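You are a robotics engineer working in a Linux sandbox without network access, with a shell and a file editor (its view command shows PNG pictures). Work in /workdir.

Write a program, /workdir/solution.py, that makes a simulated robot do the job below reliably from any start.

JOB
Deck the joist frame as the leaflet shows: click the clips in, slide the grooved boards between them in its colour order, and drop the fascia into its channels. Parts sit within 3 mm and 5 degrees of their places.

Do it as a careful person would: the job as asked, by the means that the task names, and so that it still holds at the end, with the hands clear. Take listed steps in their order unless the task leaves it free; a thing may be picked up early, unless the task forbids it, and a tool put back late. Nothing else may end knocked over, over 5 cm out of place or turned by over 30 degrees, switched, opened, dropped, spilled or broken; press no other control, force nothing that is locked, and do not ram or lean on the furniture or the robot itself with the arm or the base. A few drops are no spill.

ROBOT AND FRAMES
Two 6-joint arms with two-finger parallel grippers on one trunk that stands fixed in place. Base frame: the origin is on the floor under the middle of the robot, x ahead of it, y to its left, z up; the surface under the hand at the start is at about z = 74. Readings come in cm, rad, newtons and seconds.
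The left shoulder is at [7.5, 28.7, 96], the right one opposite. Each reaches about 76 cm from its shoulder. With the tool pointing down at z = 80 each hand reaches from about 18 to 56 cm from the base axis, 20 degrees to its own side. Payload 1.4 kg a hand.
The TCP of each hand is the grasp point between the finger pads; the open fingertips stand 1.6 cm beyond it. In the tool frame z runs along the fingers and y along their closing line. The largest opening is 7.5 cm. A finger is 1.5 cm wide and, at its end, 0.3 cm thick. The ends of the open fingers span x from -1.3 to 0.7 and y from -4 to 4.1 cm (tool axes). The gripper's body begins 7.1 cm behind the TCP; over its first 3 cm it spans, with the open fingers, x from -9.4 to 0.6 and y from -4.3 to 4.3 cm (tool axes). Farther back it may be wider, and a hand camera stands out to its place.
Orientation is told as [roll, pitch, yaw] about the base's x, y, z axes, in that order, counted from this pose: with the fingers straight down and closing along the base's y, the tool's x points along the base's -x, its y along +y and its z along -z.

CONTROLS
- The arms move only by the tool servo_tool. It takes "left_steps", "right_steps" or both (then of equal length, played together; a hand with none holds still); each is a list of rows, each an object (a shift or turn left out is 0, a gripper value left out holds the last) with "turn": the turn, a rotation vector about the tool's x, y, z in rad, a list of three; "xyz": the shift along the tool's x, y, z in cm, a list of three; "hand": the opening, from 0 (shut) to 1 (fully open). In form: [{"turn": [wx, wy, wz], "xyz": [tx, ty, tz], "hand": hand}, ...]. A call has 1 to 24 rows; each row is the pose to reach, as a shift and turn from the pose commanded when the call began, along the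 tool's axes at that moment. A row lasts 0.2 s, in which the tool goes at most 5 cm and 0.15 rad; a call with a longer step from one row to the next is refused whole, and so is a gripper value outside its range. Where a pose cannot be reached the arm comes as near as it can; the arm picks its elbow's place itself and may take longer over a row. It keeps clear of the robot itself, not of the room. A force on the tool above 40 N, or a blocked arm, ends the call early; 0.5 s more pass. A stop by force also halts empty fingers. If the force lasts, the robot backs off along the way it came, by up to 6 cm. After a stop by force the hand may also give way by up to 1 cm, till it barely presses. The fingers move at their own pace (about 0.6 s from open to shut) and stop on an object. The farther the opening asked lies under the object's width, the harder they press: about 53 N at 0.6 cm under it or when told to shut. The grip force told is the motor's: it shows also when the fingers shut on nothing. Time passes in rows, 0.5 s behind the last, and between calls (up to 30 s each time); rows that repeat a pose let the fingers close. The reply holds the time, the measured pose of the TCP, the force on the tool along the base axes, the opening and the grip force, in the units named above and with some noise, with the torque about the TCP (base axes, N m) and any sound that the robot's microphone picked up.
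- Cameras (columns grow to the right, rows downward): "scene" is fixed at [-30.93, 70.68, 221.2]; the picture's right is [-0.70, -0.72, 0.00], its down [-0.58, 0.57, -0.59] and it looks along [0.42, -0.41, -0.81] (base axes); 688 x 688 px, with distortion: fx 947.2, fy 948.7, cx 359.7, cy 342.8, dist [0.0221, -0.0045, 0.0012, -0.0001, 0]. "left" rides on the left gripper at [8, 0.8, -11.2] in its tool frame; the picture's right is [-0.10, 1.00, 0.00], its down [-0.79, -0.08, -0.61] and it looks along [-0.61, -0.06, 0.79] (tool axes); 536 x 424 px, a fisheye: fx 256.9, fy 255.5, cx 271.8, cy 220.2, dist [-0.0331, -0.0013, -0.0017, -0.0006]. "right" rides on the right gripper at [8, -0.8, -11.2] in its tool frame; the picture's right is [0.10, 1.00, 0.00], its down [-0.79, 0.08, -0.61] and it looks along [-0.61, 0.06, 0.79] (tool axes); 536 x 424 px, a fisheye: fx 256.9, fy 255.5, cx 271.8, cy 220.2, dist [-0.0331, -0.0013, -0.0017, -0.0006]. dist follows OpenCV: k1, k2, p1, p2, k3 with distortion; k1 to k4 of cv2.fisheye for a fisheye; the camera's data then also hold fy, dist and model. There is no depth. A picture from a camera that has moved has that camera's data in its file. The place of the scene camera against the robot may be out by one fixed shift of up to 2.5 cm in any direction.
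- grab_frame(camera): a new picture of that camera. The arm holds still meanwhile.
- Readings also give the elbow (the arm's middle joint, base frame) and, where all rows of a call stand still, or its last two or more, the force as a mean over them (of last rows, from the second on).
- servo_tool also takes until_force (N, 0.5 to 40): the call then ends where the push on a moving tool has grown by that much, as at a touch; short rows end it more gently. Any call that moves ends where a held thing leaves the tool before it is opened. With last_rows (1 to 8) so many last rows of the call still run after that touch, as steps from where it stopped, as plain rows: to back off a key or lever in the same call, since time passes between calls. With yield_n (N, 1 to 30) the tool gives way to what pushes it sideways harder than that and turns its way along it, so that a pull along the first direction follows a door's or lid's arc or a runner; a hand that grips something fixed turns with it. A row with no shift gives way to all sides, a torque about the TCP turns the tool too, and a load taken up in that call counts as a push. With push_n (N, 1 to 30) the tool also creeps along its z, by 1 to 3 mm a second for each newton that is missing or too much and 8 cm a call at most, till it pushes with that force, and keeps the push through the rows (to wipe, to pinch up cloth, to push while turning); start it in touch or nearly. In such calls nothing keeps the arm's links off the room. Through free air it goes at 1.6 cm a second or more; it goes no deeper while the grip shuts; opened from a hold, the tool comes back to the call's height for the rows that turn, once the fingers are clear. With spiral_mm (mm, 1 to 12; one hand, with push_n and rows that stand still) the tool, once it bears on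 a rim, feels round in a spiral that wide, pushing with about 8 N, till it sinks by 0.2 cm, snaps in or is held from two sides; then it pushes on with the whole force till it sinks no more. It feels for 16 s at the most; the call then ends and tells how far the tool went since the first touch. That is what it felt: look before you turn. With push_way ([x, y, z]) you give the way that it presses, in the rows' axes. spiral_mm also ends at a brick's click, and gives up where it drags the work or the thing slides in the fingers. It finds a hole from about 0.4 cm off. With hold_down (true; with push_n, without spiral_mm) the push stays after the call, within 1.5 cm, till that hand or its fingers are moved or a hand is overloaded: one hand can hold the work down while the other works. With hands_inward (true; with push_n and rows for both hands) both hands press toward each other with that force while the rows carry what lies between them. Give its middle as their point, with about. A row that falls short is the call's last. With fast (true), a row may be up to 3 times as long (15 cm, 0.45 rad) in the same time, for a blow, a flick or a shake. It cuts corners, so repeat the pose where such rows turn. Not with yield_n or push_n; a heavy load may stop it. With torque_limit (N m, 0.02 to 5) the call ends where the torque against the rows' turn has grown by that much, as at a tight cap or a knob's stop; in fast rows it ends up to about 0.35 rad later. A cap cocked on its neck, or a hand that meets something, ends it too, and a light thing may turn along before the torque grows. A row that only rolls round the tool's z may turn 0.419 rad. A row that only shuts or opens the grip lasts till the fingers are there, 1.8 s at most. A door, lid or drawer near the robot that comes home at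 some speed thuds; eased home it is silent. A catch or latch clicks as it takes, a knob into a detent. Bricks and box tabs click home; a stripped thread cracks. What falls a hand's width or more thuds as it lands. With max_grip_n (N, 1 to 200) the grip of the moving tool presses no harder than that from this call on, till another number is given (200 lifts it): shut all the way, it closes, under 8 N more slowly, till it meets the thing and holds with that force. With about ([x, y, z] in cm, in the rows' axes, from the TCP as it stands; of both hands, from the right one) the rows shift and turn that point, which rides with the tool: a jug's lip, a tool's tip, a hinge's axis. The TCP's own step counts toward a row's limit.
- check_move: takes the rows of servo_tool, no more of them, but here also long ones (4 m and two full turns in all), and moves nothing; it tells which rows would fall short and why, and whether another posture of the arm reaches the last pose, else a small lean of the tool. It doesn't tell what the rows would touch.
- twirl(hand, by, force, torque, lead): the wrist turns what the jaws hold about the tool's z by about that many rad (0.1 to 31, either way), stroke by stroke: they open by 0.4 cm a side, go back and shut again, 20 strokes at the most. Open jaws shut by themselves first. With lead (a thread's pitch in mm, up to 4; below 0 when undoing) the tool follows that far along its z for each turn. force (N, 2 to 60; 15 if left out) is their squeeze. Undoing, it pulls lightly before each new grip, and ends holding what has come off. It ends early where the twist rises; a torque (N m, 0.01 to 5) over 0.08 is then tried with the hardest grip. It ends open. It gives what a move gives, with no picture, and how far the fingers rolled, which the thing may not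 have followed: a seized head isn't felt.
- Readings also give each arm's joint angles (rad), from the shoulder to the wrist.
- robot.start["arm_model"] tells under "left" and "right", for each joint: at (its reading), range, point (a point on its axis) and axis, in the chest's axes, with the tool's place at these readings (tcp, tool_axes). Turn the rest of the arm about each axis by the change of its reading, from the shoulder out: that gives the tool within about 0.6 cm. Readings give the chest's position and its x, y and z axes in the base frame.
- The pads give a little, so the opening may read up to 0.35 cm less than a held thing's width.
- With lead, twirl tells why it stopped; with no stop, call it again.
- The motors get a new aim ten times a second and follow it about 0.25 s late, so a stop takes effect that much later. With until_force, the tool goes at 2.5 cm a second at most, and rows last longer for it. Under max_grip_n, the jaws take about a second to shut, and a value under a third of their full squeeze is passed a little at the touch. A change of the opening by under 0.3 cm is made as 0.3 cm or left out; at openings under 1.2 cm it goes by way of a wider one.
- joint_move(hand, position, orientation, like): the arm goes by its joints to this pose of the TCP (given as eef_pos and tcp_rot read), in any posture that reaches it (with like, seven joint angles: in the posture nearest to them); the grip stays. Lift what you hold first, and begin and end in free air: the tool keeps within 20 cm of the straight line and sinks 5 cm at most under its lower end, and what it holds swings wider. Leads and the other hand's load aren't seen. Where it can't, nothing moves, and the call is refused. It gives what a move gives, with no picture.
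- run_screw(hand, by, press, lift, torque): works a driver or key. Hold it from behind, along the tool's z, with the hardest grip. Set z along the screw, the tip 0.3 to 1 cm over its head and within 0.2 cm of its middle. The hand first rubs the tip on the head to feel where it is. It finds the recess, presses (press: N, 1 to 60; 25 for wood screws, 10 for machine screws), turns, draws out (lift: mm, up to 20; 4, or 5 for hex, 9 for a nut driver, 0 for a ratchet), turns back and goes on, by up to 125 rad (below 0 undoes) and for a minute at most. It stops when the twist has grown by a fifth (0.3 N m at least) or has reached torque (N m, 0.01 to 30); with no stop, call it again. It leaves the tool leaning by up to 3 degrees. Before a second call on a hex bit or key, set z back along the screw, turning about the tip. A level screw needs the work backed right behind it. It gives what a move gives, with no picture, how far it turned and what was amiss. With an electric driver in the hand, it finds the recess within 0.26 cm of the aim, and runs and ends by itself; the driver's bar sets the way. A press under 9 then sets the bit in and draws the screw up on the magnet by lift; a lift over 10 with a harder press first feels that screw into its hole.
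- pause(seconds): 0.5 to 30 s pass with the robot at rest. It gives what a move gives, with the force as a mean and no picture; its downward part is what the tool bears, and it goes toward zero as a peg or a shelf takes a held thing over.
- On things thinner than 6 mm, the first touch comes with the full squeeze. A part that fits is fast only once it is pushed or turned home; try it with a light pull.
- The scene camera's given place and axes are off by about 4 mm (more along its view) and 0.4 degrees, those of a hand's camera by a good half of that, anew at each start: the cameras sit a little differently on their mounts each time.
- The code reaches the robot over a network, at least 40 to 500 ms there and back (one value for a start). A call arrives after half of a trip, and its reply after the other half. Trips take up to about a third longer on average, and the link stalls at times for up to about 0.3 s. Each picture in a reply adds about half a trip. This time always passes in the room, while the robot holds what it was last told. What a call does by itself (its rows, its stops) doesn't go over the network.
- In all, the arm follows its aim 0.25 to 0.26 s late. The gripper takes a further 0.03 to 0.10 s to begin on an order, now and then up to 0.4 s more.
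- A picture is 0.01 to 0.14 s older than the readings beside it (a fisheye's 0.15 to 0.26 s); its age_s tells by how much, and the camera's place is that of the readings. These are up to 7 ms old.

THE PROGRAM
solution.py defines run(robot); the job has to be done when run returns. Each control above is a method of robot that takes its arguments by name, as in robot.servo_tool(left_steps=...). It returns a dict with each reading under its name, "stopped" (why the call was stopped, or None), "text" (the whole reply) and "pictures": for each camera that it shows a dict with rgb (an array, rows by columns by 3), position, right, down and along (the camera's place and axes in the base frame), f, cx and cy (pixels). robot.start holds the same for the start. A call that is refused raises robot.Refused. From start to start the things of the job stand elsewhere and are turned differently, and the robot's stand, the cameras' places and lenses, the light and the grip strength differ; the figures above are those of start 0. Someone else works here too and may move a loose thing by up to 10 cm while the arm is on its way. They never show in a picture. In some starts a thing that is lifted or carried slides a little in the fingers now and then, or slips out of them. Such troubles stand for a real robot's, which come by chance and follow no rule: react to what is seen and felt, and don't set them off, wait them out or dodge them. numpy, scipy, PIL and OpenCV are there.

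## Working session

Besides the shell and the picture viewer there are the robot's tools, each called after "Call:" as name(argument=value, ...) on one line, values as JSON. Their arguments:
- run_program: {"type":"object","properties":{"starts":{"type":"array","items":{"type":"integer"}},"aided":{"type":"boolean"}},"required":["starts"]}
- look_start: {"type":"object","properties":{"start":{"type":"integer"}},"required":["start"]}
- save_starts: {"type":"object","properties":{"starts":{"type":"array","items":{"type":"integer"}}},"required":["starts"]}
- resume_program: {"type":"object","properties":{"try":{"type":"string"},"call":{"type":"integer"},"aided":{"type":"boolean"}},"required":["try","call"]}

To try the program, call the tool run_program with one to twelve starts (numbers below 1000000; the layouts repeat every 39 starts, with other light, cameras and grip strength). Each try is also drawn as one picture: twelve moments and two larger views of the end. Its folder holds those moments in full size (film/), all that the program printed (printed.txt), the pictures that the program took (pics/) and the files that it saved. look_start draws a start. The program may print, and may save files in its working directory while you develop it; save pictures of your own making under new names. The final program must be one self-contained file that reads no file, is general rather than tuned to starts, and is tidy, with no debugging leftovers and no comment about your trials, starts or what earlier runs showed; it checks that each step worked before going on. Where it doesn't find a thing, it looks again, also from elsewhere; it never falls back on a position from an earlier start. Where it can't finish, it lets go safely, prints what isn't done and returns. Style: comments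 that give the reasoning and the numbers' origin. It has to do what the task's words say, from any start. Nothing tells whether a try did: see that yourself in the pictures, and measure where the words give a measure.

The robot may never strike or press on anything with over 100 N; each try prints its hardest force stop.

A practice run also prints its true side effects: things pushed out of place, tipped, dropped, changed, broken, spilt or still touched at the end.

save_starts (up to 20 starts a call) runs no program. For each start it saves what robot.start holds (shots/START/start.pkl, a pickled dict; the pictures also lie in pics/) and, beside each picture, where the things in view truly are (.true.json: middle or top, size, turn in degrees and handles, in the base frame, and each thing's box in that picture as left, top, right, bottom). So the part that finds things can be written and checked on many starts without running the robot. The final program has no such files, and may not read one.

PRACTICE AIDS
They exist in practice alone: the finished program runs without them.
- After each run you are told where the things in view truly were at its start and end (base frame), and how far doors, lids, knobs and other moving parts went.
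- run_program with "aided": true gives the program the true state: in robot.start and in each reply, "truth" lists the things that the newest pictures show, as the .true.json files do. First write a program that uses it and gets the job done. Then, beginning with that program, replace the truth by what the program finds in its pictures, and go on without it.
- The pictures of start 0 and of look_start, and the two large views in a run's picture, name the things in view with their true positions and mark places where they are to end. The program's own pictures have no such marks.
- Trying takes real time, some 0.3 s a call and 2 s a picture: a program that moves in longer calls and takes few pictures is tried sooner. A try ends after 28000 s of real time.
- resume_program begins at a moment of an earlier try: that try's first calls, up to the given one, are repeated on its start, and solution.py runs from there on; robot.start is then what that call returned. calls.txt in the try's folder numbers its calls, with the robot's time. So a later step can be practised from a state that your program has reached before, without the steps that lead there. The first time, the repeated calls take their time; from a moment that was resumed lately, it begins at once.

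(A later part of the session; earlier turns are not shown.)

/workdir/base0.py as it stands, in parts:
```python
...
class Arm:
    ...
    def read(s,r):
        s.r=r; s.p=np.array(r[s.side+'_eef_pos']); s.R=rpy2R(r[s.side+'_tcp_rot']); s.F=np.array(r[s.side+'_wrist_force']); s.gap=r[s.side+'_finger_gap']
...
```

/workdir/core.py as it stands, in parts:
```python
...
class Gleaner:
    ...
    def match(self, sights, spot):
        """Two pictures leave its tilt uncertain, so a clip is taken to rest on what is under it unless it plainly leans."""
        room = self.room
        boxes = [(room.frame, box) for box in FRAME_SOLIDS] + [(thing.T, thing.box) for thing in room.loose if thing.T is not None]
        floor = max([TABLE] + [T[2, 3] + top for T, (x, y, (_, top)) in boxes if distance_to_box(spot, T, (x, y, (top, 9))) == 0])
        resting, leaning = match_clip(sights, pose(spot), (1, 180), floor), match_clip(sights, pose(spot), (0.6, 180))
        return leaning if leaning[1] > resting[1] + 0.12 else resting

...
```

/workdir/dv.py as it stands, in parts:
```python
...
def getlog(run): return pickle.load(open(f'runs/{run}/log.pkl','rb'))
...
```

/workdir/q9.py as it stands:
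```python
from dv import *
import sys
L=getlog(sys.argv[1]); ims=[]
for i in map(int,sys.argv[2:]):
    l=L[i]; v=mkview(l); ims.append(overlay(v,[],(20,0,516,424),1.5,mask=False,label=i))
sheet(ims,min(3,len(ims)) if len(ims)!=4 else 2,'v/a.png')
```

```bash
cd /workdir && python - <<'P'
from dv import *
L=getlog('062_start255')
for i in (68,69,70,71):
    l=L[i]; print(i,l['side'],l['t'])
    for t in l['truth']:
        print('   ',{k:v for k,v in t.items() if k not in('box','handles','picture')})
    break
P
python q9.py 062_start255 69 71
```

```text
68 right 429.2
    {'name': 'grey grooved board', 'centre': [48.3, 1.4, 80.2], 'size': [5.6, 17.0, 2.5], 'yaw': -90.0, 'tilt': 0, 'foot_top_z': [79.0, 81.5]}
    {'name': 'beige grooved board', 'centre': [32.4, -5.1, 80.8], 'size': [5.6, 17.0, 2.5], 'yaw': -90.0, 'tilt': 2, 'foot_top_z': [79.4, 82.3]}
    {'name': 'red grooved board', 'centre': [31.5, 12.5, 75.2], 'size': [5.6, 17.0, 2.5], 'yaw': 18.0, 'tilt': 0, 'foot_top_z': [74.0, 76.5]}
    {'name': 'white fascia board', 'centre': [42.2, -22.8, 77.7], 'size': [25.6, 1.6, 7.5], 'yaw': 1.0, 'tilt': 0, 'foot_top_z': [74.0, 81.5]}
    {'name': 'black deck clip', 'centre': [53.2, -1.8, 79.6], 'size': [1.9, 2.6, 3.7], 'yaw': -91.0, 'tilt': 0, 'foot_top_z': [77.8, 81.5]}
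    {'name': 'black deck clip', 'centre': [53.2, -8.2, 79.6], 'size': [1.9, 2.6, 3.7], 'yaw': -90.0, 'tilt': 0, 'foot_top_z': [77.8, 81.5]}
    {'name': 'black deck clip', 'centre': [53.2, 4.6, 79.6], 'size': [1.9, 2.6, 3.7], 'yaw': -91.0, 'tilt': 0, 'foot_top_z': [77.8, 81.5]}
    {'name': 'black deck clip', 'centre': [53.2, -14.6, 79.6], 'size': [1.9, 2.6, 3.7], 'yaw': -91.0, 'tilt': 0, 'foot_top_z': [77.8, 81.5]}
    {'name': 'black deck clip', 'centre': [43.2, 4.6, 79.6], 'size': [1.9, 2.6, 3.7], 'yaw': -90.0, 'tilt': 0, 'foot_top_z': [77.8, 81.5]}
    {'name': 'black deck clip', 'centre': [43.2, -1.8, 79.6], 'size': [1.9, 2.6, 3.7], 'yaw': -90.0, 'tilt': 0, 'foot_top_z': [77.8, 81.5]}
    {'name': 'black deck clip', 'centre': [43.2, -8.2, 79.6], 'size': [1.9, 2.6, 3.7], 'yaw': -90.0, 'tilt': 0, 'foot_top_z': [77.8, 81.5]}
    {'name': 'black deck clip', 'centre': [43.2, -14.6, 79.6], 'size': [1.9, 2.6, 3.7], 'yaw': -90.0, 'tilt': 0, 'foot_top_z': [77.8, 81.5]}
    {'name': 'clip holder', 'centre': [51.2, -35.8, 75.0], 'size': [16.0, 10.0, 2.0], 'yaw': -116.0, 'tilt': 0, 'foot_top_z': [74.0, 76.0]}
    {'name': 'deck leaflet', 'centre': [73.2, -8.8, 87.3], 'size': [42.0, 19.3, 26.5], 'yaw': -94.0, 'tilt': 0, 'foot_top_z': [74.0, 100.5]}
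```

View /workdir/v/a.png

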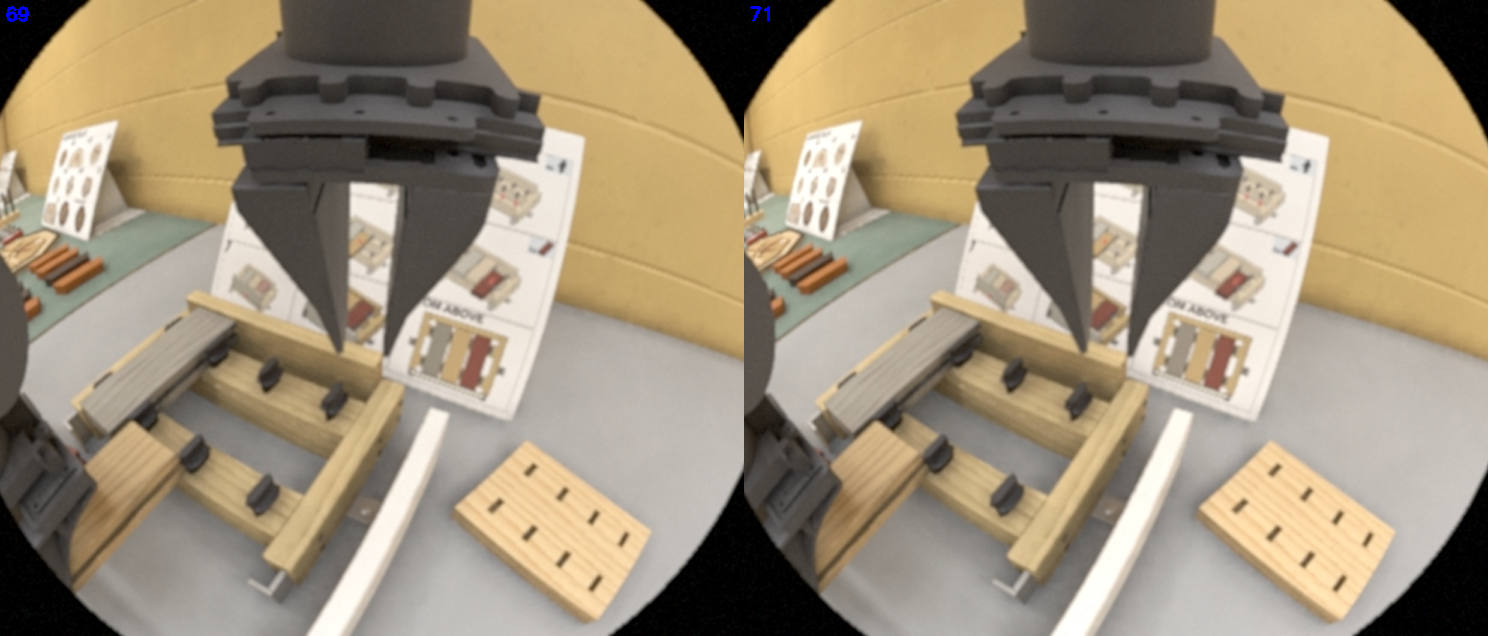

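```bash
cd /workdir && python - <<'P'
from dv import *
import re
L=getlog('062_start255')
tr=open('runs/062_start255/trace.txt').read().split('\n')
idx={}
for n,l in enumerate(tr):
    m=re.match(r'\s+pic (\d+)',l)
    if m: idx[int(m[1])]=n
for i in range(64,len(L)):
    l=L[i]
    b=[t for t in l['truth'] or [] if 'beige' in t['name']]
    if not b: continue
    b=b[0]
    nose=[x for x in tr[idx[i]+1:idx[i]+5] if 'nose' in x][:1]
    if nose and b['centre'][2]>79: print(i,b['centre'],b['yaw'],b['tilt'],b['foot_top_z'],nose[0])
P
```

```text
66 [32.4, -5.3, 80.8] -90.0 1 [79.4, 82.1]   nose [-7.24 -0.27  0.67] [ 0.37 -0.7  -0.39]
67 [32.3, -4.9, 80.5] -90.0 1 [79.1, 81.9]   nose [-7.42  0.15  0.26] [ 0.59  0.17 -0.11]
68 [32.4, -5.1, 80.8] -90.0 2 [79.4, 82.3]   nose [-7.26 -0.03  0.53] [-0.06  0.19 -0.07]
69 [33.4, -5.3, 80.5] -90.0 2 [79.1, 81.9]   nose [-6.26 -0.29  0.3 ] [-0.21 -0.27 -0.6 ]
70 [32.3, -5.0, 81.0] -90.0 2 [79.6, 82.4]   nose [-7.31 -0.03  0.82] [-0.19 -0.29 -0.15]
71 [33.5, -5.1, 80.4] -90.0 2 [79.0, 81.7]   nose [-6.15 -0.13  0.15] [-0.44 -0.62 -0.43]
91 [32.3, -5.2, 80.7] -91.0 1 [79.4, 82.0]   nose [-7.43 -0.27  0.6 ] [ 0.25 -0.07 -0.74]
92 [32.3, -5.1, 80.6] -90.0 1 [79.3, 81.9]   nose [-7.3  -0.06  0.38] [ 0.55 -0.31 -0.56]
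93 [33.5, -5.1, 80.3] -90.0 1 [79.0, 81.6]   nose [-6.08 -0.17  0.13] [ 0.11 -0.61 -0.59]
94 [31.9, -5.2, 81.0] -90.0 2 [79.5, 82.6]   nose [-7.77 -0.15  0.61] [-0.36  0.44 -0.44]
95 [32.4, -5.2, 81.1] -89.0 2 [79.6, 82.6]   nose [-7.19 -0.05  0.75] [-0.21 -0.16  0.02]
96 [33.5, -5.3, 80.4] -89.0 2 [79.0, 81.8]   nose [-6.14 -0.15  0.11] [-0.54 -0.4   0.15]
115 [32.3, -5.1, 80.7] -91.0 1 [79.3, 82.0]   nose [-7.39 -0.16  0.5 ] [ 0.43 -0.4  -0.56]
116 [33.4, -5.3, 80.2] -91.0 1 [78.8, 81.6]   nose [-6.23 -0.41  0.15] [ 0.51 -1.08 -1.  ]
117 [32.3, -5.0, 80.9] -90.0 2 [79.4, 82.4]   nose [-7.29 -0.    0.91] [ 0.66 -1.72  0.07]
118 [32.5, -4.9, 80.9] -90.0 2 [79.6, 82.3]   nose [-7.14  0.18  0.65] [-0.07 -0.3   0.09]
119 [33.4, -5.2, 80.3] -90.0 2 [78.9, 81.7]   nose [-6.24 -0.2   0.13] [-0.44 -1.02 -0.12]
120 [32.5, -5.0, 81.1] -89.0 2 [79.7, 82.5]   nose [-7.14  0.12  0.76] [-0.34 -0.19  0.39]
121 [33.5, -5.1, 80.4] -89.0 2 [79.0, 81.8]   nose [-6.2   0.02  0.05] [-0.36 -0.28  0.46]
122 [41.1, -5.0, 80.3] -89.0 1 [78.9, 81.7]   nose [ 1.32  0.1  -0.04] [0.99 0.03 0.48]
123 [41.1, -5.0, 80.3] -89.0 2 [78.9, 81.8]   nose [1.37 0.02 0.19] [-0.26 -1.27  0.29]
124 [42.8, -5.0, 80.3] -90.0 1 [79.0, 81.7]   nose [ 3.07 -0.11  0.09] [-0.11 -0.13 -0.3 ]
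125 [43.2, -5.0, 80.4] -90.0 2 [78.9, 81.9]   nose [ 3.42 -0.21  0.36] [-0.59 -1.12  0.06]
144 [32.3, -5.1, 80.5] -91.0 1 [79.1, 81.8]   nose [-7.54 -0.14  0.31] [ 0.64  0.18 -0.89]
145 [32.5, -5.0, 80.5] -91.0 1 [79.2, 81.8]   nose [-7.26  0.01  0.39] [ 0.69 -0.01 -0.56]
146 [33.6, -5.1, 80.3] -90.0 2 [78.9, 81.7]   nose [-6.12 -0.11  0.15] [ 0.37 -0.55 -0.75]
147 [32.6, -5.2, 81.0] -90.0 2 [79.6, 82.4]   nose [-7.14 -0.14  0.86] [-0.29 -0.33  0.08]
148 [32.5, -5.1, 80.8] -90.0 2 [79.5, 82.2]   nose [-7.16  0.04  0.72] [-0.1  -0.75  0.04]
149 [33.4, -5.2, 80.3] -90.0 3 [78.9, 81.7]   nose [-6.28 -0.13  0.2 ] [-0.43 -0.79 -0.25]
150 [32.5, -5.1, 81.1] -89.0 3 [79.7, 82.5]   nose [-7.19  0.09  0.92] [-0.3  -0.14  0.32]
151 [32.5, -5.1, 80.8] -89.0 3 [79.4, 82.2]   nose [-7.21  0.11  0.62] [-0.23 -0.15  0.33]
152 [33.4, -5.2, 80.4] -89.0 3 [79.0, 81.8]   nose [-6.27  0.05  0.15] [-0.17 -0.28  0.38]
153 [41.6, -5.0, 80.3] -89.0 1 [79.0, 81.7]   nose [1.87 0.15 0.18] [ 0.72 -0.11  0.89]
154 [41.7, -5.0, 80.4] -89.0 3 [78.8, 81.9]   nose [1.97 0.01 0.4 ] [-0.36 -1.49  0.24]
155 [43.2, -5.0, 80.4] -90.0 2 [78.9, 81.9]   nose [ 3.52 -0.13  0.43] [-0.37 -1.03 -0.32]
175 [32.3, -5.1, 80.5] -91.0 1 [79.2, 81.8]   nose [-7.37 -0.29  0.46] [ 0.36 -0.08 -1.02]
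176 [32.4, -4.9, 80.5] -90.0 1 [79.2, 81.8]   nose [-7.32  0.04  0.32] [ 0.29 -0.01 -0.25]
177 [32.4, -5.0, 80.8] -90.0 1 [79.5, 82.1]   nose [-7.24  0.02  0.61] [ 0.46 -0.53 -0.46]
178 [33.5, -5.2, 81.4] -90.0 2 [79.9, 82.9]   nose [-6.11 -0.1   1.26] [-0.17 -1.07 -0.03]
179 [32.3, -5.1, 81.1] -90.0 2 [79.7, 82.6]   nose [-7.42  0.06  0.84] [-0.02 -0.49  0.21]
180 [33.4, -5.4, 81.3] -90.0 3 [79.8, 82.8]   nose [-6.21 -0.21  1.02] [-0.69 -0.95 -0.05]
181 [32.3, -5.2, 81.0] -90.0 2 [79.6, 82.4]   nose [-7.34 -0.06  0.68] [ 0.09 -0.38 -0.06]
182 [33.4, -5.2, 80.3] -90.0 2 [78.9, 81.7]   nose [-6.26 -0.19  0.09] [ 0.43 -0.75 -0.42]
183 [41.1, -5.0, 80.4] -90.0 1 [78.9, 81.8]   nose [1.32 0.03 0.05] [ 1.09 -0.18 -0.41]
184 [41.1, -5.0, 80.3] -90.0 2 [78.9, 81.7]   nose [1.34 0.03 0.19] [ 0.29 -1.5  -0.41]
185 [41.4, -5.0, 80.4] -91.0 3 [78.8, 82.1]   nose [ 1.59 -0.18 -0.11] [ 1.61  2.01 -1.69]
186 [42.8, -5.0, 80.3] -90.0 2 [79.0, 81.7]   nose [ 2.96 -0.11  0.23] [ 0.11 -0.34 -0.21]
187 [42.8, -5.0, 80.3] -90.0 2 [78.8, 81.9]   nose [ 3.02 -0.14  0.04] [ 0.76  1.25 -0.25]
198 [48.3, -5.0, 80.2] -90.0 0 [79.0, 81.5]   nose [-7.13  0.14  0.69] [ 0.35 -0.13  0.01]
199 [48.3, -5.0, 80.2] -90.0 0 [79.0, 81.5]   nose [-5.83  0.2   0.37] [ 0.5  -0.89 -0.06]
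200 [48.3, -5.0, 80.2] -90.0 0 [79.0, 81.5]   nose [1.59 0.05 0.33] [-0.05 -0.52 -0.18]
201 [48.3, -5.0, 80.2] -90.0 0 [79.0, 81.5]   nose [1.62 0.02 0.42] [ 0.11 -1.29 -0.2 ]
202 [48.3, -5.0, 80.2] -90.0 0 [79.0, 81.5]   nose [3.25 0.11 0.35] [ 0.03 -0.81  0.45]
203 [48.3, -5.0, 80.2] -90.0 0 [79.0, 81.5]   nose [4.03 0.1  0.28] [ 0.12 -0.7   0.6 ]
```

```bash
cd /workdir && cat src/65_watch.py && sed -n 150,259p src/70_porter.py
```

```text
# ---------------------------------------------------------------------------
# One hand watches the other's work
# ---------------------------------------------------------------------------

WATCH_GAP = 1.5  # nearly shut, the watcher's fingers hide least
# Tool poses from which to watch: frame x, distance to the work's side, height over the frame, lean, turn to the work.
POSTS = list(itertools.product(range(-22, 3, 4), (15, 19, 23), (13, 17, 21), (20, 35), (0, 20, 40, 60)))
# How far a held thing may be from where the readings put it (cm and degrees): after a short move, after a
# long one or a slide in the fingers, and when it has just been brought from elsewhere.
NARROW, WIDE, FIRST = (0.15, 0.2, 0.2, 0.5, 1, 0.7), (0.5, 0.5, 0.6, 1, 2.5, 1.5), (1.0, 1.0, 0.6, 1.5, 2.5, 1.5)


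class Watcher:
    """The idle hand's camera. The working hand's own is blind to the far end of a long part, and cannot tell
    where it is to a millimetre; part and frame in one picture from the side do.
    """

    def __init__(self, room, worker, thing):
        self.room, self.worker, self.hand, self.thing = room, worker, room.other(worker), thing
        self.post = None

    def blocks(self, camera, tool, gap, lane=None):
        return [(inv(camera) @ tool, hand_boxes(gap)),
                (inv(camera) @ self.room.frame, self.room.fittings(lane) + FRAME_SOLIDS)]

    def choose_post(self, places, tools, gap):
        """Find the post with the best sight of the thing at these places, well clear of the worker at these tool poses."""
        room, hand, thing = self.room, self.hand, self.thing
        view = hand.view(hand.first_picture, WATCH_GAP)
        side = (inv(room.frame) @ places[0])[1, 3]
        rated = []
        for x, y, z, lean, yaw in POSTS:
            T = room.frame @ tool_at((x, side - hand.mirror * y, z), lean, hand.mirror * yaw)
            camera, merit = T @ hand.mount, np.inf
            if not view.sees(view.project(apply(inv(camera), [place[:3, 3] for place in places]))).any():
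                continue
            view.blocks = []
            frame = room.frame_edges(camera).outline(view, inv(camera) @ room.frame)[2].sum()
            for place, tool in zip(places, tools):
                view.blocks = self.blocks(camera, tool, gap)
                before = inv(camera) @ place
                seen = view.shows(apply(before, box_outline(thing, before).points)).mean()
                ends = view.shows(apply(before, corners(thing.box))).reshape(2, 4).any(1).mean()
                # Accuracy goes with what is in sight, both ends above all, and with nearness; a flat view blurs the top.
                way = (camera - place)[:3, 3]
                merit = min(merit, seen * ends * np.sqrt(frame) * min(way[2] / norm(way), 0.7) / norm(way))
            rated.append((merit, T))
        for merit, T in sorted(rated, key=lambda post: -post[0]):
            own = np.vstack([apply(T, corners(box)) for box in hand_boxes(WATCH_GAP)])
            apart = min(min(distance_to_box(own, tool, box).min() for box in hand_boxes(gap)) for tool in tools)
            apart = min([apart] + [distance_to_box(apply(tool, corners(box)), T, mine).min()
                                   for tool in tools for box in hand_boxes(gap) for mine in hand_boxes(WATCH_GAP)])
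            if apart > 4 and hand.strain(T) < 1.5 and room.clearance(hand, T, WATCH_GAP) > 2.5:
                print(f'POST {merit:.3f} apart {apart:.1f}', (inv(room.frame) @ T)[:3, 3] - (0, side, 0), 'lean', round(np.degrees(np.arccos(-T[2, 2]))), 'yaw', round(heading(T @ pose(R=DOWN))))  #DBG
                self.post = T
                return
        raise Setback(f'the {hand.side} hand finds no place to watch from')

    def take_post(self, load=None):
        """Go to the post and fix its pose by the frame, once: the work will hide most of that. `load` is the thing's pose."""
        room, hand = self.room, self.hand
        room.go(hand, self.post, WATCH_GAP)
        view = hand.look()
        view.blocks = self.blocks(hand.camera, self.worker.pose, self.worker.gap)[:1]
        if load is not None:
            view.blocks.append((inv(hand.camera) @ load, [grown(self.thing.box, 0.8)]))
        room.need_frame(hand, view)

    def measure(self, guess, slacks, lane=None):
        """The thing's pose, or None if it is not about there."""
        room, hand, thing = self.room, self.hand, self.thing
        view = hand.look()
        view.blocks, fits = self.blocks(hand.camera, self.worker.pose, self.worker.gap, lane), []
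        for slack in slacks:
            fits.append(track(view, thing, inv(hand.camera) @ guess, slack))
            print(f'   watch {fits[-1].share:.2f}/{fits[-1].count} off {show(inv(guess) @ hand.camera @ fits[-1].T)}')  #DBG
        # Each wider slack has to explain the picture clearly better.
        fit = fits[np.argmax([fit.hits() * 0.93 ** k for k, fit in enumerate(fits)])]
        LOG[-1].update(held=fit.T, size=thing.size, blocks=view.blocks, camera=hand.camera, guess=guess, slack=slack, frame=room.frame, fittings=room.fittings(), name=thing.name)  #DBG
        return hand.camera @ fit.T if fit.share > 0.6 and fit.count > 30 else None


            self.room.find(self.thing)
            if self.thing.size == FALLEN:
                raise Setback('the fascia has fallen over')
            here = self.ways([self.thing.T], onward)
            if here:
                way = min(here, key=lambda way: here[way][0] + onward[way][0])
                print('FETCH', self.thing.name, way[0].side, way[1], here[way], onward[way])  #DBG
                self.pick(way, here[way][1])
                return onward[way][1]
            self.relocate(onward)
        raise Setback(f'the {self.thing.name} lies out of reach')

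    def pick(self, way, flip):
        room, thing = self.room, self.thing
        hand, tool = way[0], self.grasps[way[1]][1]
        thing.T = thing.T @ spin(yaw=flip)
        astride = -(tool @ FINGERTIP)[2, 3]
        self.approach(hand, thing.T @ tool, astride + 4, self.gap)
        room.sight(hand, thing)
        # Line up 1 cm over its top, then come down astride it.
        for _ in range(2):
            hand.settle(shift(z=astride + 1) @ thing.T @ tool, 0.15, above=0.4)
            room.sight(hand, thing)
            if norm((thing.T @ tool - hand.pose)[:2, 3]) < 0.3:
                break
        hand.settle(thing.T @ tool, 0.3, 2, 0.25)
        if norm((thing.T @ tool - hand.pose)[:3, 3]) > 0.9:
            if hand.told('out of reach'):
                self.barred.append((hand, thing.T @ tool))
            hand.slide(5 * UP, pace=1.5)
            raise Setback(f'the fingers do not get astride the {thing.name}')
        held = inv(hand.pose) @ thing.T
        print('  grasp off', show(inv(held) @ inv(tool)))  #DBG
        hand.grip(0)
        self.hand, self.held, self.origin = hand, between_pads(held), thing.T
        thing.T = None
        if abs(hand.gap - thing.size[1]) > 0.6:
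            self.let_go()
            raise Setback(f'the fingers missed the {thing.name}')
        hand.load, hand.cargo = thing.size[1], apply(self.held, corners(thing.box))
        hand.slide(3 * UP, pace=1.2, rest=0)

    def tool(self, place):
        """Where the tool is when the held thing is at this place."""
        return place @ inv(self.held)

    def place(self):
        return self.hand.pose @ self.held

    def shifted(self, x=0.0, y=0.0, z=0.0):
        """The hand's command, shifted along the frame's axes."""
        return pose(self.room.frame[:3, :3] @ (x, y, z)) @ self.hand.aim

    def post_watcher(self, places):
        self.watcher = Watcher(self.room, self.hand, self.thing)
        self.watcher.choose_post(places, [self.tool(place) for place in places], self.gap)
        self.watcher.take_post(self.place())

    def watch(self, slacks=(NARROW, WIDE), lane=None):
        """Have the watcher measure the held thing; that also takes up the hand's error and any slide in the fingers."""
        T = self.watcher.measure(self.place(), slacks, lane)
        if T is None:
            raise Setback(f'the {self.thing.name} does not show in the fingers')
        self.held = inv(self.hand.pose) @ T

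    def spare(self, tool):
        """How far the hand and its load are from all else with the tool in this pose."""
        room, thing = self.room, self.thing
        underside = apply(tool @ self.held @ shift(z=-thing.size[2]), thing.shape().points)
        return min(room.clearance(self.hand, tool, self.gap), *(distance_to_box(underside, T, box).min() for T, box in room.obstacles(thing)))

    def carry(self, place, watched=False):
        """Bring the held thing here slowly and as low as it can go, so that it would not fall far if it slipped.

        Its far end may be 2 cm from where the readings put it, so it passes all else by 3.5 cm where it can.
        """
        room, hand = self.room, self.hand
        target = hand.drawn_in(self.tool(place))
        hang = self.tool(place)[2, 3] - place[2, 3] + self.thing.size[2]
        ends = [(T, self.spare(T)) for T in (hand.pose, target)]

        def free(T):
            return self.spare(T) > min(3.5, *(spare - 0.2 + 0.4 * norm((T - end)[:3, 3]) for end, spare in ends))

        for height in TABLE + hang + np.array([3, 6, 8.5, 10.5]):
            way = [hand.pose, *room.way(hand, target, height)]
            if all(free(between(a, b, part)) for a, b in zip(way, way[1:]) for part in np.arange(1, 13) / 12):
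                break
        print('CARRY', self.thing.name, round(height - TABLE - hang, 1))  #DBG
        (room.go if watched else room.travel)(hand, target, height=height, pace=2.2)

    def put(self, spot):
        self.carry(shift(z=3) @ spot)
        self.hand.settle(self.tool(shift(z=1) @ spot), 0.4, 2, 0.3)
        # The arm hangs back by half a centimetre; a command 0.8 cm too deep sets the thing down with about 1 N.
        self.hand.slide((spot[2, 3] - (self.hand.pose @ self.held)[2, 3] - 0.8) * UP, pace=0.6)
        print('  put', show(inv(spot) @ self.hand.pose @ self.held))  #DBG
        self.thing.rest_at(self.hand.pose @ self.held)
        self.let_go()

    def let_go(self):
        self.hand.grip(self.gap)
        self.hand.slide(5 * UP, pace=1.5)

    def unload(self):
        """After a setback: put what is still in the hand back where it came from."""
        if self.hand and self.hand.load:
            self.put(self.origin)
```

```bash
cd /workdir && sed -n 1,150p src/70_porter.py
```

```text
# ---------------------------------------------------------------------------
# Picking up and setting down the long parts
# ---------------------------------------------------------------------------

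# The table round the frame, less 3 cm at its edges, and the strip before the frame that the boards are fed along.
BENCH = ((-25.5, 12.5), (-46, 37), (-FRAME_HEIGHT, 0))
FEED_STRIP = ((-25, -10), (-9.2, 9.2), (-FRAME_HEIGHT, 5))
SPOTS = [shift(x, y, -FRAME_HEIGHT) @ spin(yaw=yaw)
         for x in range(-24, 12, 3) for y in range(-42, 37, 3) for yaw in range(0, 180, 30)]
DRAG_GAP = 2.0


def grasp(behind, depth, lean):
    """Tool pose in a long thing's axes: across its width, with the fingertips this deep under its top."""
    return tool_at((-behind, 0, -depth), lean) @ inv(FINGERTIP)


class Porter:
    """Brings a board or the fascia into a hand that can also do what comes next with it.

    `grasps` are (cost, tool pose in the thing's axes); a way is a hand and the index of a grasp.
    """

    def __init__(self, room, thing, grasps):
        self.room, self.thing, self.grasps = room, thing, grasps
        self.barred = []  # (hand, tool pose) that the arm fell short of
        self.all_ways = [(hand, k) for hand in room.hands for k in range(len(grasps))]
        self.hand = self.held = self.origin = self.watcher = None

    @property
    def gap(self):
        return self.thing.size[1] + 1.3

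    def is_barred(self, hand, tool):
        return any(other is hand and norm((T - tool)[:3, 3]) < 3 and norm(rotvec(inv(T) @ tool)) < 0.3 for other, T in self.barred)

    def ways(self, places, among=None, flips=(0, 180), but=()):
        """The ways that can hold the thing in all these places and lift it off the first: {way: (cost, flip)}."""
        found = {}
        for hand, k in self.all_ways if among is None else among:
            cost, tool = self.grasps[k]
            for flip in flips:
                tools = [place @ spin(yaw=flip) @ tool for place in places]
                tools.append(shift(z=4) @ tools[0])
                if self.is_barred(hand, tools[0]):
                    continue
                strain = 0
                for T in tools:
                    strain += hand.strain(T) / len(tools)
                    if strain == np.inf:
                        break
                else:
                    spare = min(self.room.clearance(hand, T, self.gap, (self.thing, *but)) for T in tools)
                    if spare > 0.4 and (but or self.room.in_sight(hand, shift(z=3) @ tools[0], self.thing, places[0]) > 0.6):
                        found[hand, k] = min(found.get((hand, k), (np.inf,)), (cost + strain + 3 * max(0, 2 - spare), flip))
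        return found

    def room_round(self, spot, keep_clear=()):
        """How far the thing, lying there, is from all else; 0 if it is off the table."""
        room = self.room
        outline = apply(spot, self.thing.shape().points) * (1, 1, 0) + (0, 0, TABLE + 1)
        if distance_to_box(outline, room.frame, BENCH).max() > 0:
            return 0
        return min(distance_to_box(outline, T, box).min() for T, box in room.obstacles(self.thing) + [(room.frame, box) for box in keep_clear])

    def relocate(self, onward, keep_clear=()):
        """Move the thing to a spot nearby with 2.5 cm of room all round, from which one of the `onward` ways can take it with ease."""
        thing, options = self.thing, []
        here = self.ways([thing.T])
        spots = [self.room.frame @ shift(z=thing.size[2]) @ spot for spot in SPOTS] if here else []

        def effort(spot):  # the way there, and how near the table's front edge it would come if it fell over
            brink = apply(inv(self.room.frame) @ spot, corners(thing.box))[:, 0].min() - BENCH[0][0]
            return 0.15 * norm((spot - thing.T)[:2, 3]) + 0.4 * max(0, thing.size[2] - 1 - brink)

        for extra, spot in sorted(((effort(spot), spot) for spot in spots), key=lambda pair: pair[0]):
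            if len(options) > 400 or (options and extra > min(option[0] for option in options) - 1):
                break
            if self.room_round(spot, keep_clear) < 2.5:
                continue
            after = [cost + onward[way][0] - min(onward.values())[0] for way, (cost, _) in self.ways([spot], onward).items()]
            for way, (cost, flip) in self.ways([spot], here).items() if after else ():
                turn = norm(rotvec(inv(thing.T) @ spot @ spin(yaw=flip - here[way][1])))
                options.append((extra + turn + min(after) + cost + here[way][0] - min(here.values())[0], way, spot @ spin(yaw=flip)))
        if not options:
            return self.drag()
        _, way, spot = min(options, key=lambda option: option[0])
        print('RELOCATE', self.thing.name, way[0].side, way[1], _, show(inv(self.room.frame) @ spot))  #DBG
        self.pick(way, here[way][1])
        self.put(spot)

    def approach(self, hand, tool, above, gap):
        try:
            self.room.travel(hand, hand.drawn_in(shift(z=above) @ tool), gap)
        except Setback:
            if hand.told('out of reach'):
                self.barred.append((hand, tool))
            raise

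    def drawing_cost(self, hand, T):
        spare = self.room.clearance(hand, T, DRAG_GAP, [self.thing])
        return hand.strain(T) + max(0, 2 - spare) if spare > 0.3 else np.inf

    def drag(self):
        """Where the fingers cannot get astride a board, their tips draw it out by its top."""
        room, thing, options = self.room, self.thing, []
        tools = [(hand, tool_at(thing.T[:3, 3], lean, yaw) @ inv(POINT))
                 for hand in room.hands for lean in (30, 15, 0, -15, -25) for yaw in (-60, -30, 0, 30, 60)]

        cost = self.drawing_cost
        tools = [(cost(hand, T) + cost(hand, shift(z=3) @ T), hand, T) for hand, T in tools if thing.size == BOARD]
        tools = [tool for tool in tools if tool[0] < np.inf]
        for length, angle in itertools.product((4, 6, 9) if tools else (), np.radians(range(0, 360, 30))):
            way = length * np.array([np.cos(angle), np.sin(angle), 0])
            rooms = [self.room_round(pose(part * way) @ thing.T) for part in (0, 0.25, 0.5, 0.75, 1)]
            if rooms[-1] > 1.5 and min(rooms) > min(rooms[0], 1) - 0.1:
                after = min(self.ways([pose(way) @ thing.T]).values(), default=(np.inf,))[0]
                options += [(after + 0.15 * length + first + cost(hand, pose(way) @ T), hand, T, way) for first, hand, T in tools]
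        total, hand, tool, way = min(options, key=lambda option: option[0], default=(np.inf, None, None, None))
        if total == np.inf:
            raise Setback(f'no hand can move the {thing.name} to a better place')
        print('DRAG', hand.side, total, show(tool @ pose(R=DOWN)), way)  #DBG
        self.draw(hand, inv(thing.T) @ tool, [pose(way) @ thing.T])
        thing.T = None

    def draw(self, hand, tool, places):
        """Press on the thing's top with the tool in this pose on it, and lead it through these places."""
        room, thing = self.room, self.thing
        self.approach(hand, thing.T @ tool, 3, DRAG_GAP)
        room.sight(hand, thing)
        hand.settle(shift(z=1) @ thing.T @ tool, 0.3, 2, 0.3)
        # A command 1.2 cm too deep presses with 3 to 7 N, several times the thing's weight.
        hand.slide(((thing.T @ tool - hand.pose)[2, 3] - 1.2) * UP, pace=0.8)
        touch = inv(thing.T) @ hand.pose
        hand.follow([hand.as_read(place @ inv(thing.T) @ hand.as_true(hand.aim)) for place in places], pace=0.8)
        # The table's friction holds the arm back by a centimetre, and the fingertips by 5 mm more than the readings tell.
        last_leg = ((places[-1] - [thing.T, *places][-2]) @ touch)[:3, 3]
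        for _ in range(4):
            miss = ((places[-1] @ touch - hand.pose)[:3, 3] + 0.5 * last_leg / norm(last_leg)) * (1, 1, 0)
            if norm(miss) > 0.2 and norm((hand.aim - hand.reading)[:2, 3]) < 3:
                hand.slide(miss, pace=0.5)
        # It must not make up for that as it lifts.
        hand.slide((hand.reading - hand.aim)[:3, 3] * (0.8, 0.8, 0), pace=1, rest=0)
        hand.slide(6 * UP, pace=1.5)
        thing.T = places[-1]

    def fetch(self, onward):
        """Pick the thing up in one of the `onward` ways, if need be after moving it; gives that way's flip."""
        for _ in range(3):
            self.room.find(self.thing)
```

```bash
cd /workdir && sed -n 1,305p src/50_room.py
```

```text
# ---------------------------------------------------------------------------
# The work place: what is where
# ---------------------------------------------------------------------------

# Tool poses (x, y, z, lean) of the left hand from which its camera overlooks the table; the right
# hand's are their mirror images. An idle hand waits further out, so that the other can reach across the middle.
LOOKOUTS = [(31, 27, 102, 22), (25, 27, 102, 0), (36, 10, 102, 22), (38, 40, 100, 25), (26, 8, 102, 0), (28, 22, 90, -15)]
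ASIDE = (28, 45, 102, 15)
# The fascia, 7.5 cm high, is the tallest thing on the table; fingers and load pass 2.5 cm over it.
CLEAR = TABLE + 10
TABLE_TOP = ((-30, 24), (-52, 41), (-8, 6))  # in frame axes; what lies further off belongs to other work


class Room:
    """Both hands and all that they have seen. The frame is screwed down, so it anchors every pose."""

    def __init__(self, robot):
        self.left, self.right = self.hands = Hand(robot, 'left'), Hand(robot, 'right')
        self.frame = None
        self.holder = Thing('clip holder', (10, 16, 2), WOOD, (-0.05, 0.19, 0.33))
        self.fascia = Thing('fascia', STANDING, LIGHT, (0.55, 0.0, 0.0))
        self.grey = Thing('grey board', BOARD, WARM, (-0.05, 0.06, 0.09), spread=0.05)
        self.beige = Thing('beige board', BOARD, WOOD, (0.15, 0.18, 0.37))
        self.red = Thing('red board', BOARD, RED, (-0.8, 0.65, 0.28), spread=0.18, inset=0.055)
        self.loose = [self.fascia, self.red, self.holder, self.beige, self.grey]  # the plainest to see first
        self.holder.seats = list(HOLDER_SEATS)
        self.parked = []                  # slots in which a clip stands loose
        self.clicked = []                 # slots in which a clip is home
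        self.laid = {}                    # lanes with a board, and how far it is from home

    def other(self, hand):
        return self.left if hand is self.right else self.right

    # -- getting about ------------------------------------------------------

    def clearance(self, hand, T, gap, but=()):
        """Least distance of the hand in this pose from the things on the table and the robot's body."""
        balls = hand_hull(hand.mirror, gap)
        boxes = [(self.frame, LEAFLET_BOX)]
        boxes += [(self.frame, box) for box in FRAME_BOXES if 'frame' not in but]
        boxes += [(thing.T, box) for thing in self.loose if thing.T is not None and thing not in but
                  for box in [thing.box] + thing.solids]
        centres = apply(T, balls[:, :3])
        return min(hand.off_body(T, gap), *((distance_to_box(centres, place, box) - balls[:, 3]).min() for place, box in boxes))

    def in_sight(self, hand, T, thing, place):
        """How much of the outline of a thing at this place the others leave in sight of a hand at T."""
        points, eye = apply(place, thing.shape().points), (T @ hand.mount)[:3, 3]
        hidden = [behind(apply(inv(other), points), apply(inv(other), eye), [grown(box, 0.6)]) for other, box in self.obstacles(thing)]
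        return 1 - np.any(hidden, 0).mean()

    def travel(self, hand, target, gap=None, **options):
        """Like go, but the other hand makes way first."""
        other = self.other(hand)
        aside = self.lookout(other, ASIDE)
        if norm(other.pose[:3, 3] - aside[:3, 3]) > 4:
            self.go(other, aside)
        self.go(hand, target, gap, **options)

    def way(self, hand, target, height):
        """Poses that lead up to `height` (of the TCP), across, and down to the target."""
        if norm(hand.pose[:2, 3] - target[:2, 3]) < 3 and norm(rotvec(inv(hand.pose) @ target)) < 0.5:
            return [target]
        up, over = (hand.drawn_in(shift(z=height - T[2, 3]) @ T) if T[2, 3] < height else None for T in (hand.pose, target))
        way = [up, *hand.crossing(hand.pose if up is None else up, target if over is None else over), over, target]
        return [T for T in way if T is not None]

    def go(self, hand, target, gap=None, height=CLEAR + 2, pace=4.5):
        arrived = hand.move(*self.way(hand, target, height), gap=gap, pace=pace, rest=2)
        if not arrived and (hand.reply['stopped'] or norm((hand.pose - target)[:3]) > 1.5):
            raise Setback(f'the {hand.side} arm was stopped on its way')
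        # In free air the tool is within a centimetre of its true command, whatever a press has left over.
        if norm(hand.aim[:3, 3] - hand.reading[:3, 3]) > 1.0:
            hand.aim = hand.reading

    def lookout(self, hand, where=LOOKOUTS[0]):
        x, y, z, lean = where
        return tool_at((x, -hand.mirror * y, z), lean)

    def withdraw(self, gap=None):
        """Both hands to their lookouts. The one that reaches further across goes first, or the other would bar its way."""
        for hand in sorted(self.hands, key=lambda hand: -hand.mirror * hand.pose[1, 3]):
            if norm((hand.pose - self.lookout(hand))[:3]) > 1.2:
                self.go(hand, self.lookout(hand))
            if gap is not None and abs(hand.gap - gap) > 0.5 and not hand.load:
                hand.grip(gap)

    def tamp(self, spot, force):
        """Push down on this spot (frame axes) with shut fingertips."""
        def tool(lean, above=0.0):
            return self.frame @ tool_at(spot + above * UP, lean) @ inv(FINGERTIP)

        costs = {(hand, lean): abs(lean - 22) / 10 + hand.strain(tool(lean)) + hand.strain(tool(lean, 3)) + 0.1 * max(0, hand.mirror * spot[1])
                 for hand in self.hands for lean in range(10, 50, 5) if self.clearance(hand, tool(lean), 0, ['frame']) > 1}
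        if min(costs.values(), default=np.inf) == np.inf:
            raise Setback('no hand reaches the part that stands proud')
        hand, lean = min(costs, key=costs.get)
        print('TAMP', spot, hand.side, lean)  #DBG
        self.travel(hand, tool(lean, 3), 0)
        for above in (1.2, 0.5, 0.5):
            self.sight_frame(hand, hand.look())
            hand.come_down(hand.aimed_off(tool(lean, above), FINGERTIP, 0.03))
        hand.slide(((tool(lean) - hand.pose)[2, 3] - 0.5) * UP, pace=0.5)
        print('  tip', (inv(self.frame) @ hand.pose @ FINGERTIP)[:3, 3] - spot)  #DBG
        hand.press(FINGERTIP[:3, 3], force)
        hand.slide(4 * UP, pace=1.5)

    # -- the frame ----------------------------------------------------------

    def fittings(self, but=None):
        """Boxes round the clips and boards on the frame, `but` the board in this lane."""
        solids = [box for slot in self.parked + self.clicked for box in clip_solids(*slot)]
        return solids + [laid_box(lane, short, 0 if short < HOME else 0.2) for lane, short in self.laid.items() if lane != but]

    def frame_edges(self, camera):
        """Boards that are home hide much of the frame, but serve in its stead: their tops are brighter than their sides."""
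        eye, edges = (inv(self.frame) @ camera)[:3, 3], []
        for (tail, nose), sides, (_, top) in (laid_box(lane, 0) for lane, short in self.laid.items() if short < HOME):
            edges += [((tail, y, top), (nose, y, top), (0, -out, 0), 16) for y, out in zip(sides, (-1, 1)) if out * (eye[1] - y) > 3]
            if tail - eye[0] > 3:
                edges.append(((tail, sides[0] + 0.5, top), (tail, sides[1] - 0.5, top), (1, 0, 0), 6))
        return frame_shape(self.fittings(), edges)

    def spot_frame(self, hand, view):
        """The frame's pose before the camera, or None. The wrist may be tilted by 6 degrees from its reading."""
        shape, guesses = frame_shape(), []
        for roll in (-4, 0, 4):
            for pitch in (-4, 0, 4):
                camera = pose(hand.camera[:3, 3], (spin(roll, pitch) @ hand.camera)[:3, :3])
                merit, T = sweep(view, camera, TABLE + FRAME_HEIGHT, shape, np.arange(-9, 10, 3))[0]
                guesses.append((merit, inv(camera) @ T))
        guesses.sort(key=lambda guess: -guess[0])
        fit = max((search(view, shape, T, (1.5, 1.5, 1.5, 3, 3, 3), 8) for _, T in guesses[:4]), key=Fit.hits)
        print('spot frame', fit.share, fit.count)  #DBG
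        return fit.T if fit.share > 0.75 and fit.count > 150 else None

    def sight_frame(self, hand, view):
        """Correct the hand's pose by the frame in its picture; tells whether the frame showed."""
        shape, fits = self.frame_edges(hand.camera), []
        for camera, starts in ((hand.camera, 1), (hand.camera, 8), (hand.reading @ hand.mount, 16)):
            fits.append(search(view, shape, inv(camera) @ self.frame, (1, 1, 1, 3, 3, 3), starts=starts))
            if fits[-1].share > 0.85:
                break
        fit = max(fits, key=Fit.hits)
        # A few edges are easily mismatched, so they may not put the hand further from its reading than it ever strays.
        strayed = norm((self.frame @ inv(hand.mount @ fit.T) - hand.reading)[:3, 3] / (1.8, 2.6, 2.0)) > 1
        good = fit.share > 0.7 and fit.count > (120 if strayed else 40)
        if good:
            hand.correct(self.frame @ inv(fit.T))
        print(f'   frame {fit.share:.2f}/{fit.count} {"" if good else "BAD "}offset {hand.offset} twist {np.degrees(rotvec(hand.twist))}')  #DBG
        return good

    def need_frame(self, hand, view):
        """Where the frame must show and does not, the hand takes its bearings anew from its lookout, and the step starts over."""
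        if not self.sight_frame(hand, view):
            self.go(hand, self.lookout(hand))
            self.sight_frame(hand, hand.look())
            raise Setback('the frame does not show')

    def survey(self):
        """Calibrate both cameras and anchor the frame."""
        sightings = []
        for hand in self.hands:
            self.go(hand, self.lookout(hand), FULL_GAP)
        for hand in self.hands:
            calibrated = False
            for where in LOOKOUTS:
                if where != LOOKOUTS[0]:
                    self.travel(hand, self.lookout(hand, where))
                calibrated = calibrated or hand.calibrate()
                view = hand.look()
                seen = self.spot_frame(hand, view)
                if calibrated and seen is not None:
                    sightings.append((hand, view, inv(seen), hand.reading))
                    break
            else:
                raise Setback(f'the {hand.side} camera does not find the joist frame')
        # A hand's position reads far better than its turn, so the line between the hands gives the frame's heading.
        in_frame = np.array([(camera @ inv(hand.mount))[:2, 3] for hand, _, camera, _ in sightings])
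        as_read = np.array([reading[:2, 3] for *_, reading in sightings])
        self.frame = spin(yaw=np.angle(complex(*(as_read[0] - as_read[1])) / complex(*(in_frame[0] - in_frame[1])), True))
        self.frame[:3, 3] = (*(as_read.mean(0) - self.frame[:2, :2] @ in_frame.mean(0)), TABLE + FRAME_HEIGHT)
        print('frame', show(self.frame))  #DBG
        for hand, view, camera, reading in sightings:
            camera = self.frame @ camera
            hand.correct(camera, reading)
            # The commonest hue before the frame and beside it is the bare table's.
            top, seen = view.from_above(view.colour, camera, TABLE)
            off = np.abs(GRID - self.frame[:2, 3] + (4, 0))
            cells = top[seen & (off[..., 0] < 20) & (off[..., 1] < 36) & ((off[..., 0] > 13) | (off[..., 1] > 16))]
            hues = shade(cells)[:, 1:]
            alike = max((norm(hues - hue, axis=1) < 0.06 for hue in hues[::50]), key=np.sum)
            balance = np.median(cells[alike], 0) / MID
            hand.table_colour = hand.table_colour * balance
            view.colour /= balance
            print('table', hand.table_colour, alike.mean())  #DBG
        # The boards lie to the left of the frame, holder and fascia to its right.
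        for hand, view, camera, _ in sightings[::-1]:
            self.spot(view, self.frame @ camera, [t for t in self.loose if (t.size == BOARD) == (hand is self.left)])

    # -- loose things -------------------------------------------------------

    def obstacles(self, thing):
        """Poses and boxes of the frame and the other loose things."""
        return [(self.frame, box) for box in FRAME_BOXES] + \
               [(other.T, other.box) for other in self.loose if other is not thing and other.T is not None]

    def on_table(self, thing, T):
        """The leaflet's drawings could pass for parts, and its white margin for a fascia that reaches up to it."""
        spots = apply(T, corners(thing.box) * (thing is self.fascia))
        return distance_to_box(T[:3, 3], self.frame, TABLE_TOP) == 0 and distance_to_box(spots, self.frame, LEAFLET_BOX).min() > 3

    def spot(self, view, camera, things):
        """Look all over one picture for these things."""
        free = view.free
        for thing in things:
            # What stands higher than its top hides it, and what is nearly as high could be taken for it.
            view.free = free.copy()
            for T, (x, y, (low, high)) in self.obstacles(thing):
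                low = max(low, thing.height - 0.6 - T[2, 3])
                if low < high:
                    view.cover(apply(inv(camera) @ T, corners((x, y, (low, high)))), 1)

            def fitted(T):
                return refine(view, thing.shape(T), T, (1, 1, 0.3, 1, 1, 4), (8, 6, 4, 3, 2, 2))

            found = sweep(view, camera, thing.height, thing.shape(), np.arange(-90, 90, 4), thing.cues(), 5)
            fits = [fitted(inv(camera) @ T) for _, T in found]
            best = max(fits, key=Fit.merit)
            if best.share < 0.95:
                fits += [fitted(best.T @ shift(along)) for along in np.arange(-6, 6.1, 1.5)]
            fits = [fit for fit in fits if self.on_table(thing, camera @ fit.T) and thing.shows(view, fit)]
            if fits:
                thing.rest_at(camera @ max(fits, key=Fit.merit).T)
                print('spotted', thing.name, show(thing.T))  #DBG
        view.free = free

    def review(self):
        """Somebody else works here too: see from the lookouts whether the loose things are still where they were."""
        self.withdraw(FULL_GAP)
        views = [(hand, hand.look()) for hand in self.hands]
        views = [(hand.camera, view) for hand, view in views if self.sight_frame(hand, view)]
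        for thing in self.loose:
            shares = []
            for camera, view in views if thing.T is not None else []:
                view.blocks = [(inv(camera) @ T, [box]) for T, box in self.obstacles(thing)]
                fit = search(view, thing.shape(inv(camera) @ thing.T), inv(camera) @ thing.T, (0.5, 0.5, 0.2, 1, 1, 2), 6)
                if fit.count > 0.5 * len(thing.shape().points):
                    shares.append(fit.share)
            print('   review', thing.name, np.array(shares))  #DBG
            if shares and max(shares) < 0.55:
                thing.T = None
        for camera, view in views:
            view.blocks = []
            self.spot(view, camera, [thing for thing in self.loose if thing.T is None])

    def find(self, thing):
        """Go from lookout to lookout until the thing is seen. A fascia that stands nowhere may have fallen over."""
        hands, views = self.hands if thing.size == BOARD else self.hands[::-1], []
        for hand, where in itertools.product(hands, LOOKOUTS):
            if thing.T is None and hand.reaches(self.lookout(hand, where)):
                self.travel(hand, self.lookout(hand, where), FULL_GAP)
                view = hand.look()
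                self.sight_frame(hand, view)
                views.append((view, hand.camera))
                self.spot(*views[-1], [thing])
        if thing.T is None and thing is self.fascia:
            thing.size = FALLEN if thing.size == STANDING else STANDING
            for view, camera in views:
                if thing.T is None:
                    self.spot(view, camera, [thing])
        if thing.T is None:
            raise Setback(f'the {thing.name} is nowhere to be seen')

    def sight(self, hand, thing):
        """From close by: update where the thing lies, and the hand's tilt and height by it."""
        view, narrow = hand.look(), thing.size == STANDING
        anchored = thing is self.fascia and self.sight_frame(hand, view)
        guess, before = inv(hand.camera) @ thing.T, thing.T
        view.blocks = [(inv(hand.camera) @ T, [grown(box, 0.3)]) for T, box in self.obstacles(thing)]
        for starts in (1, 8):
            fit = search(view, thing.shape(guess), guess, (1, 1, 0.4, 2, 1, 4) if narrow else (1, 1, 0.7, 2, 2, 4), starts=starts)
            if fit.share > 0.85:
                break
        if thing.groove and 0.5 < fit.share < 0.8:  # its grain can drown the faint edges of the grey one
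            second = track(view, thing, fit.T, (0.3, 0.3, 0.3, 1, 1, 1.5))
            fit = second if second.share > 0.78 else fit
        moved = inv(guess) @ fit.T
        print(f'   {thing.name} {fit.share:.2f}/{fit.count} moved', show(moved))  #DBG
        # It lies level, and the wrist is never 11 degrees from its reading.
        tipped = not narrow and tilt(hand.reading @ hand.mount @ fit.T) > 11
        if tipped or fit.count < 0.3 * len(thing.shape().points) or fit.share < (0.6 if narrow else 0.72):
            thing.T = None
            raise Setback(f'the {thing.name} is not where it was')
        if narrow:
            # Seen end on, it tells little but its heading and its place between the fingers.
            thing.T = thing.T @ shift(y=moved[1, 3]) @ spin(yaw=heading(moved))
        else:
            if not anchored:
                hand.correct(levelled(hand.camera, fit.T, thing.height))
            thing.rest_at(hand.camera @ fit.T)
        print('   at', show(thing.T), 'twist', np.degrees(rotvec(hand.twist)))  #DBG
        if norm((thing.T - before)[:2, 3]) > 2.5:
            raise Setback(f'the {thing.name} has been moved')
```

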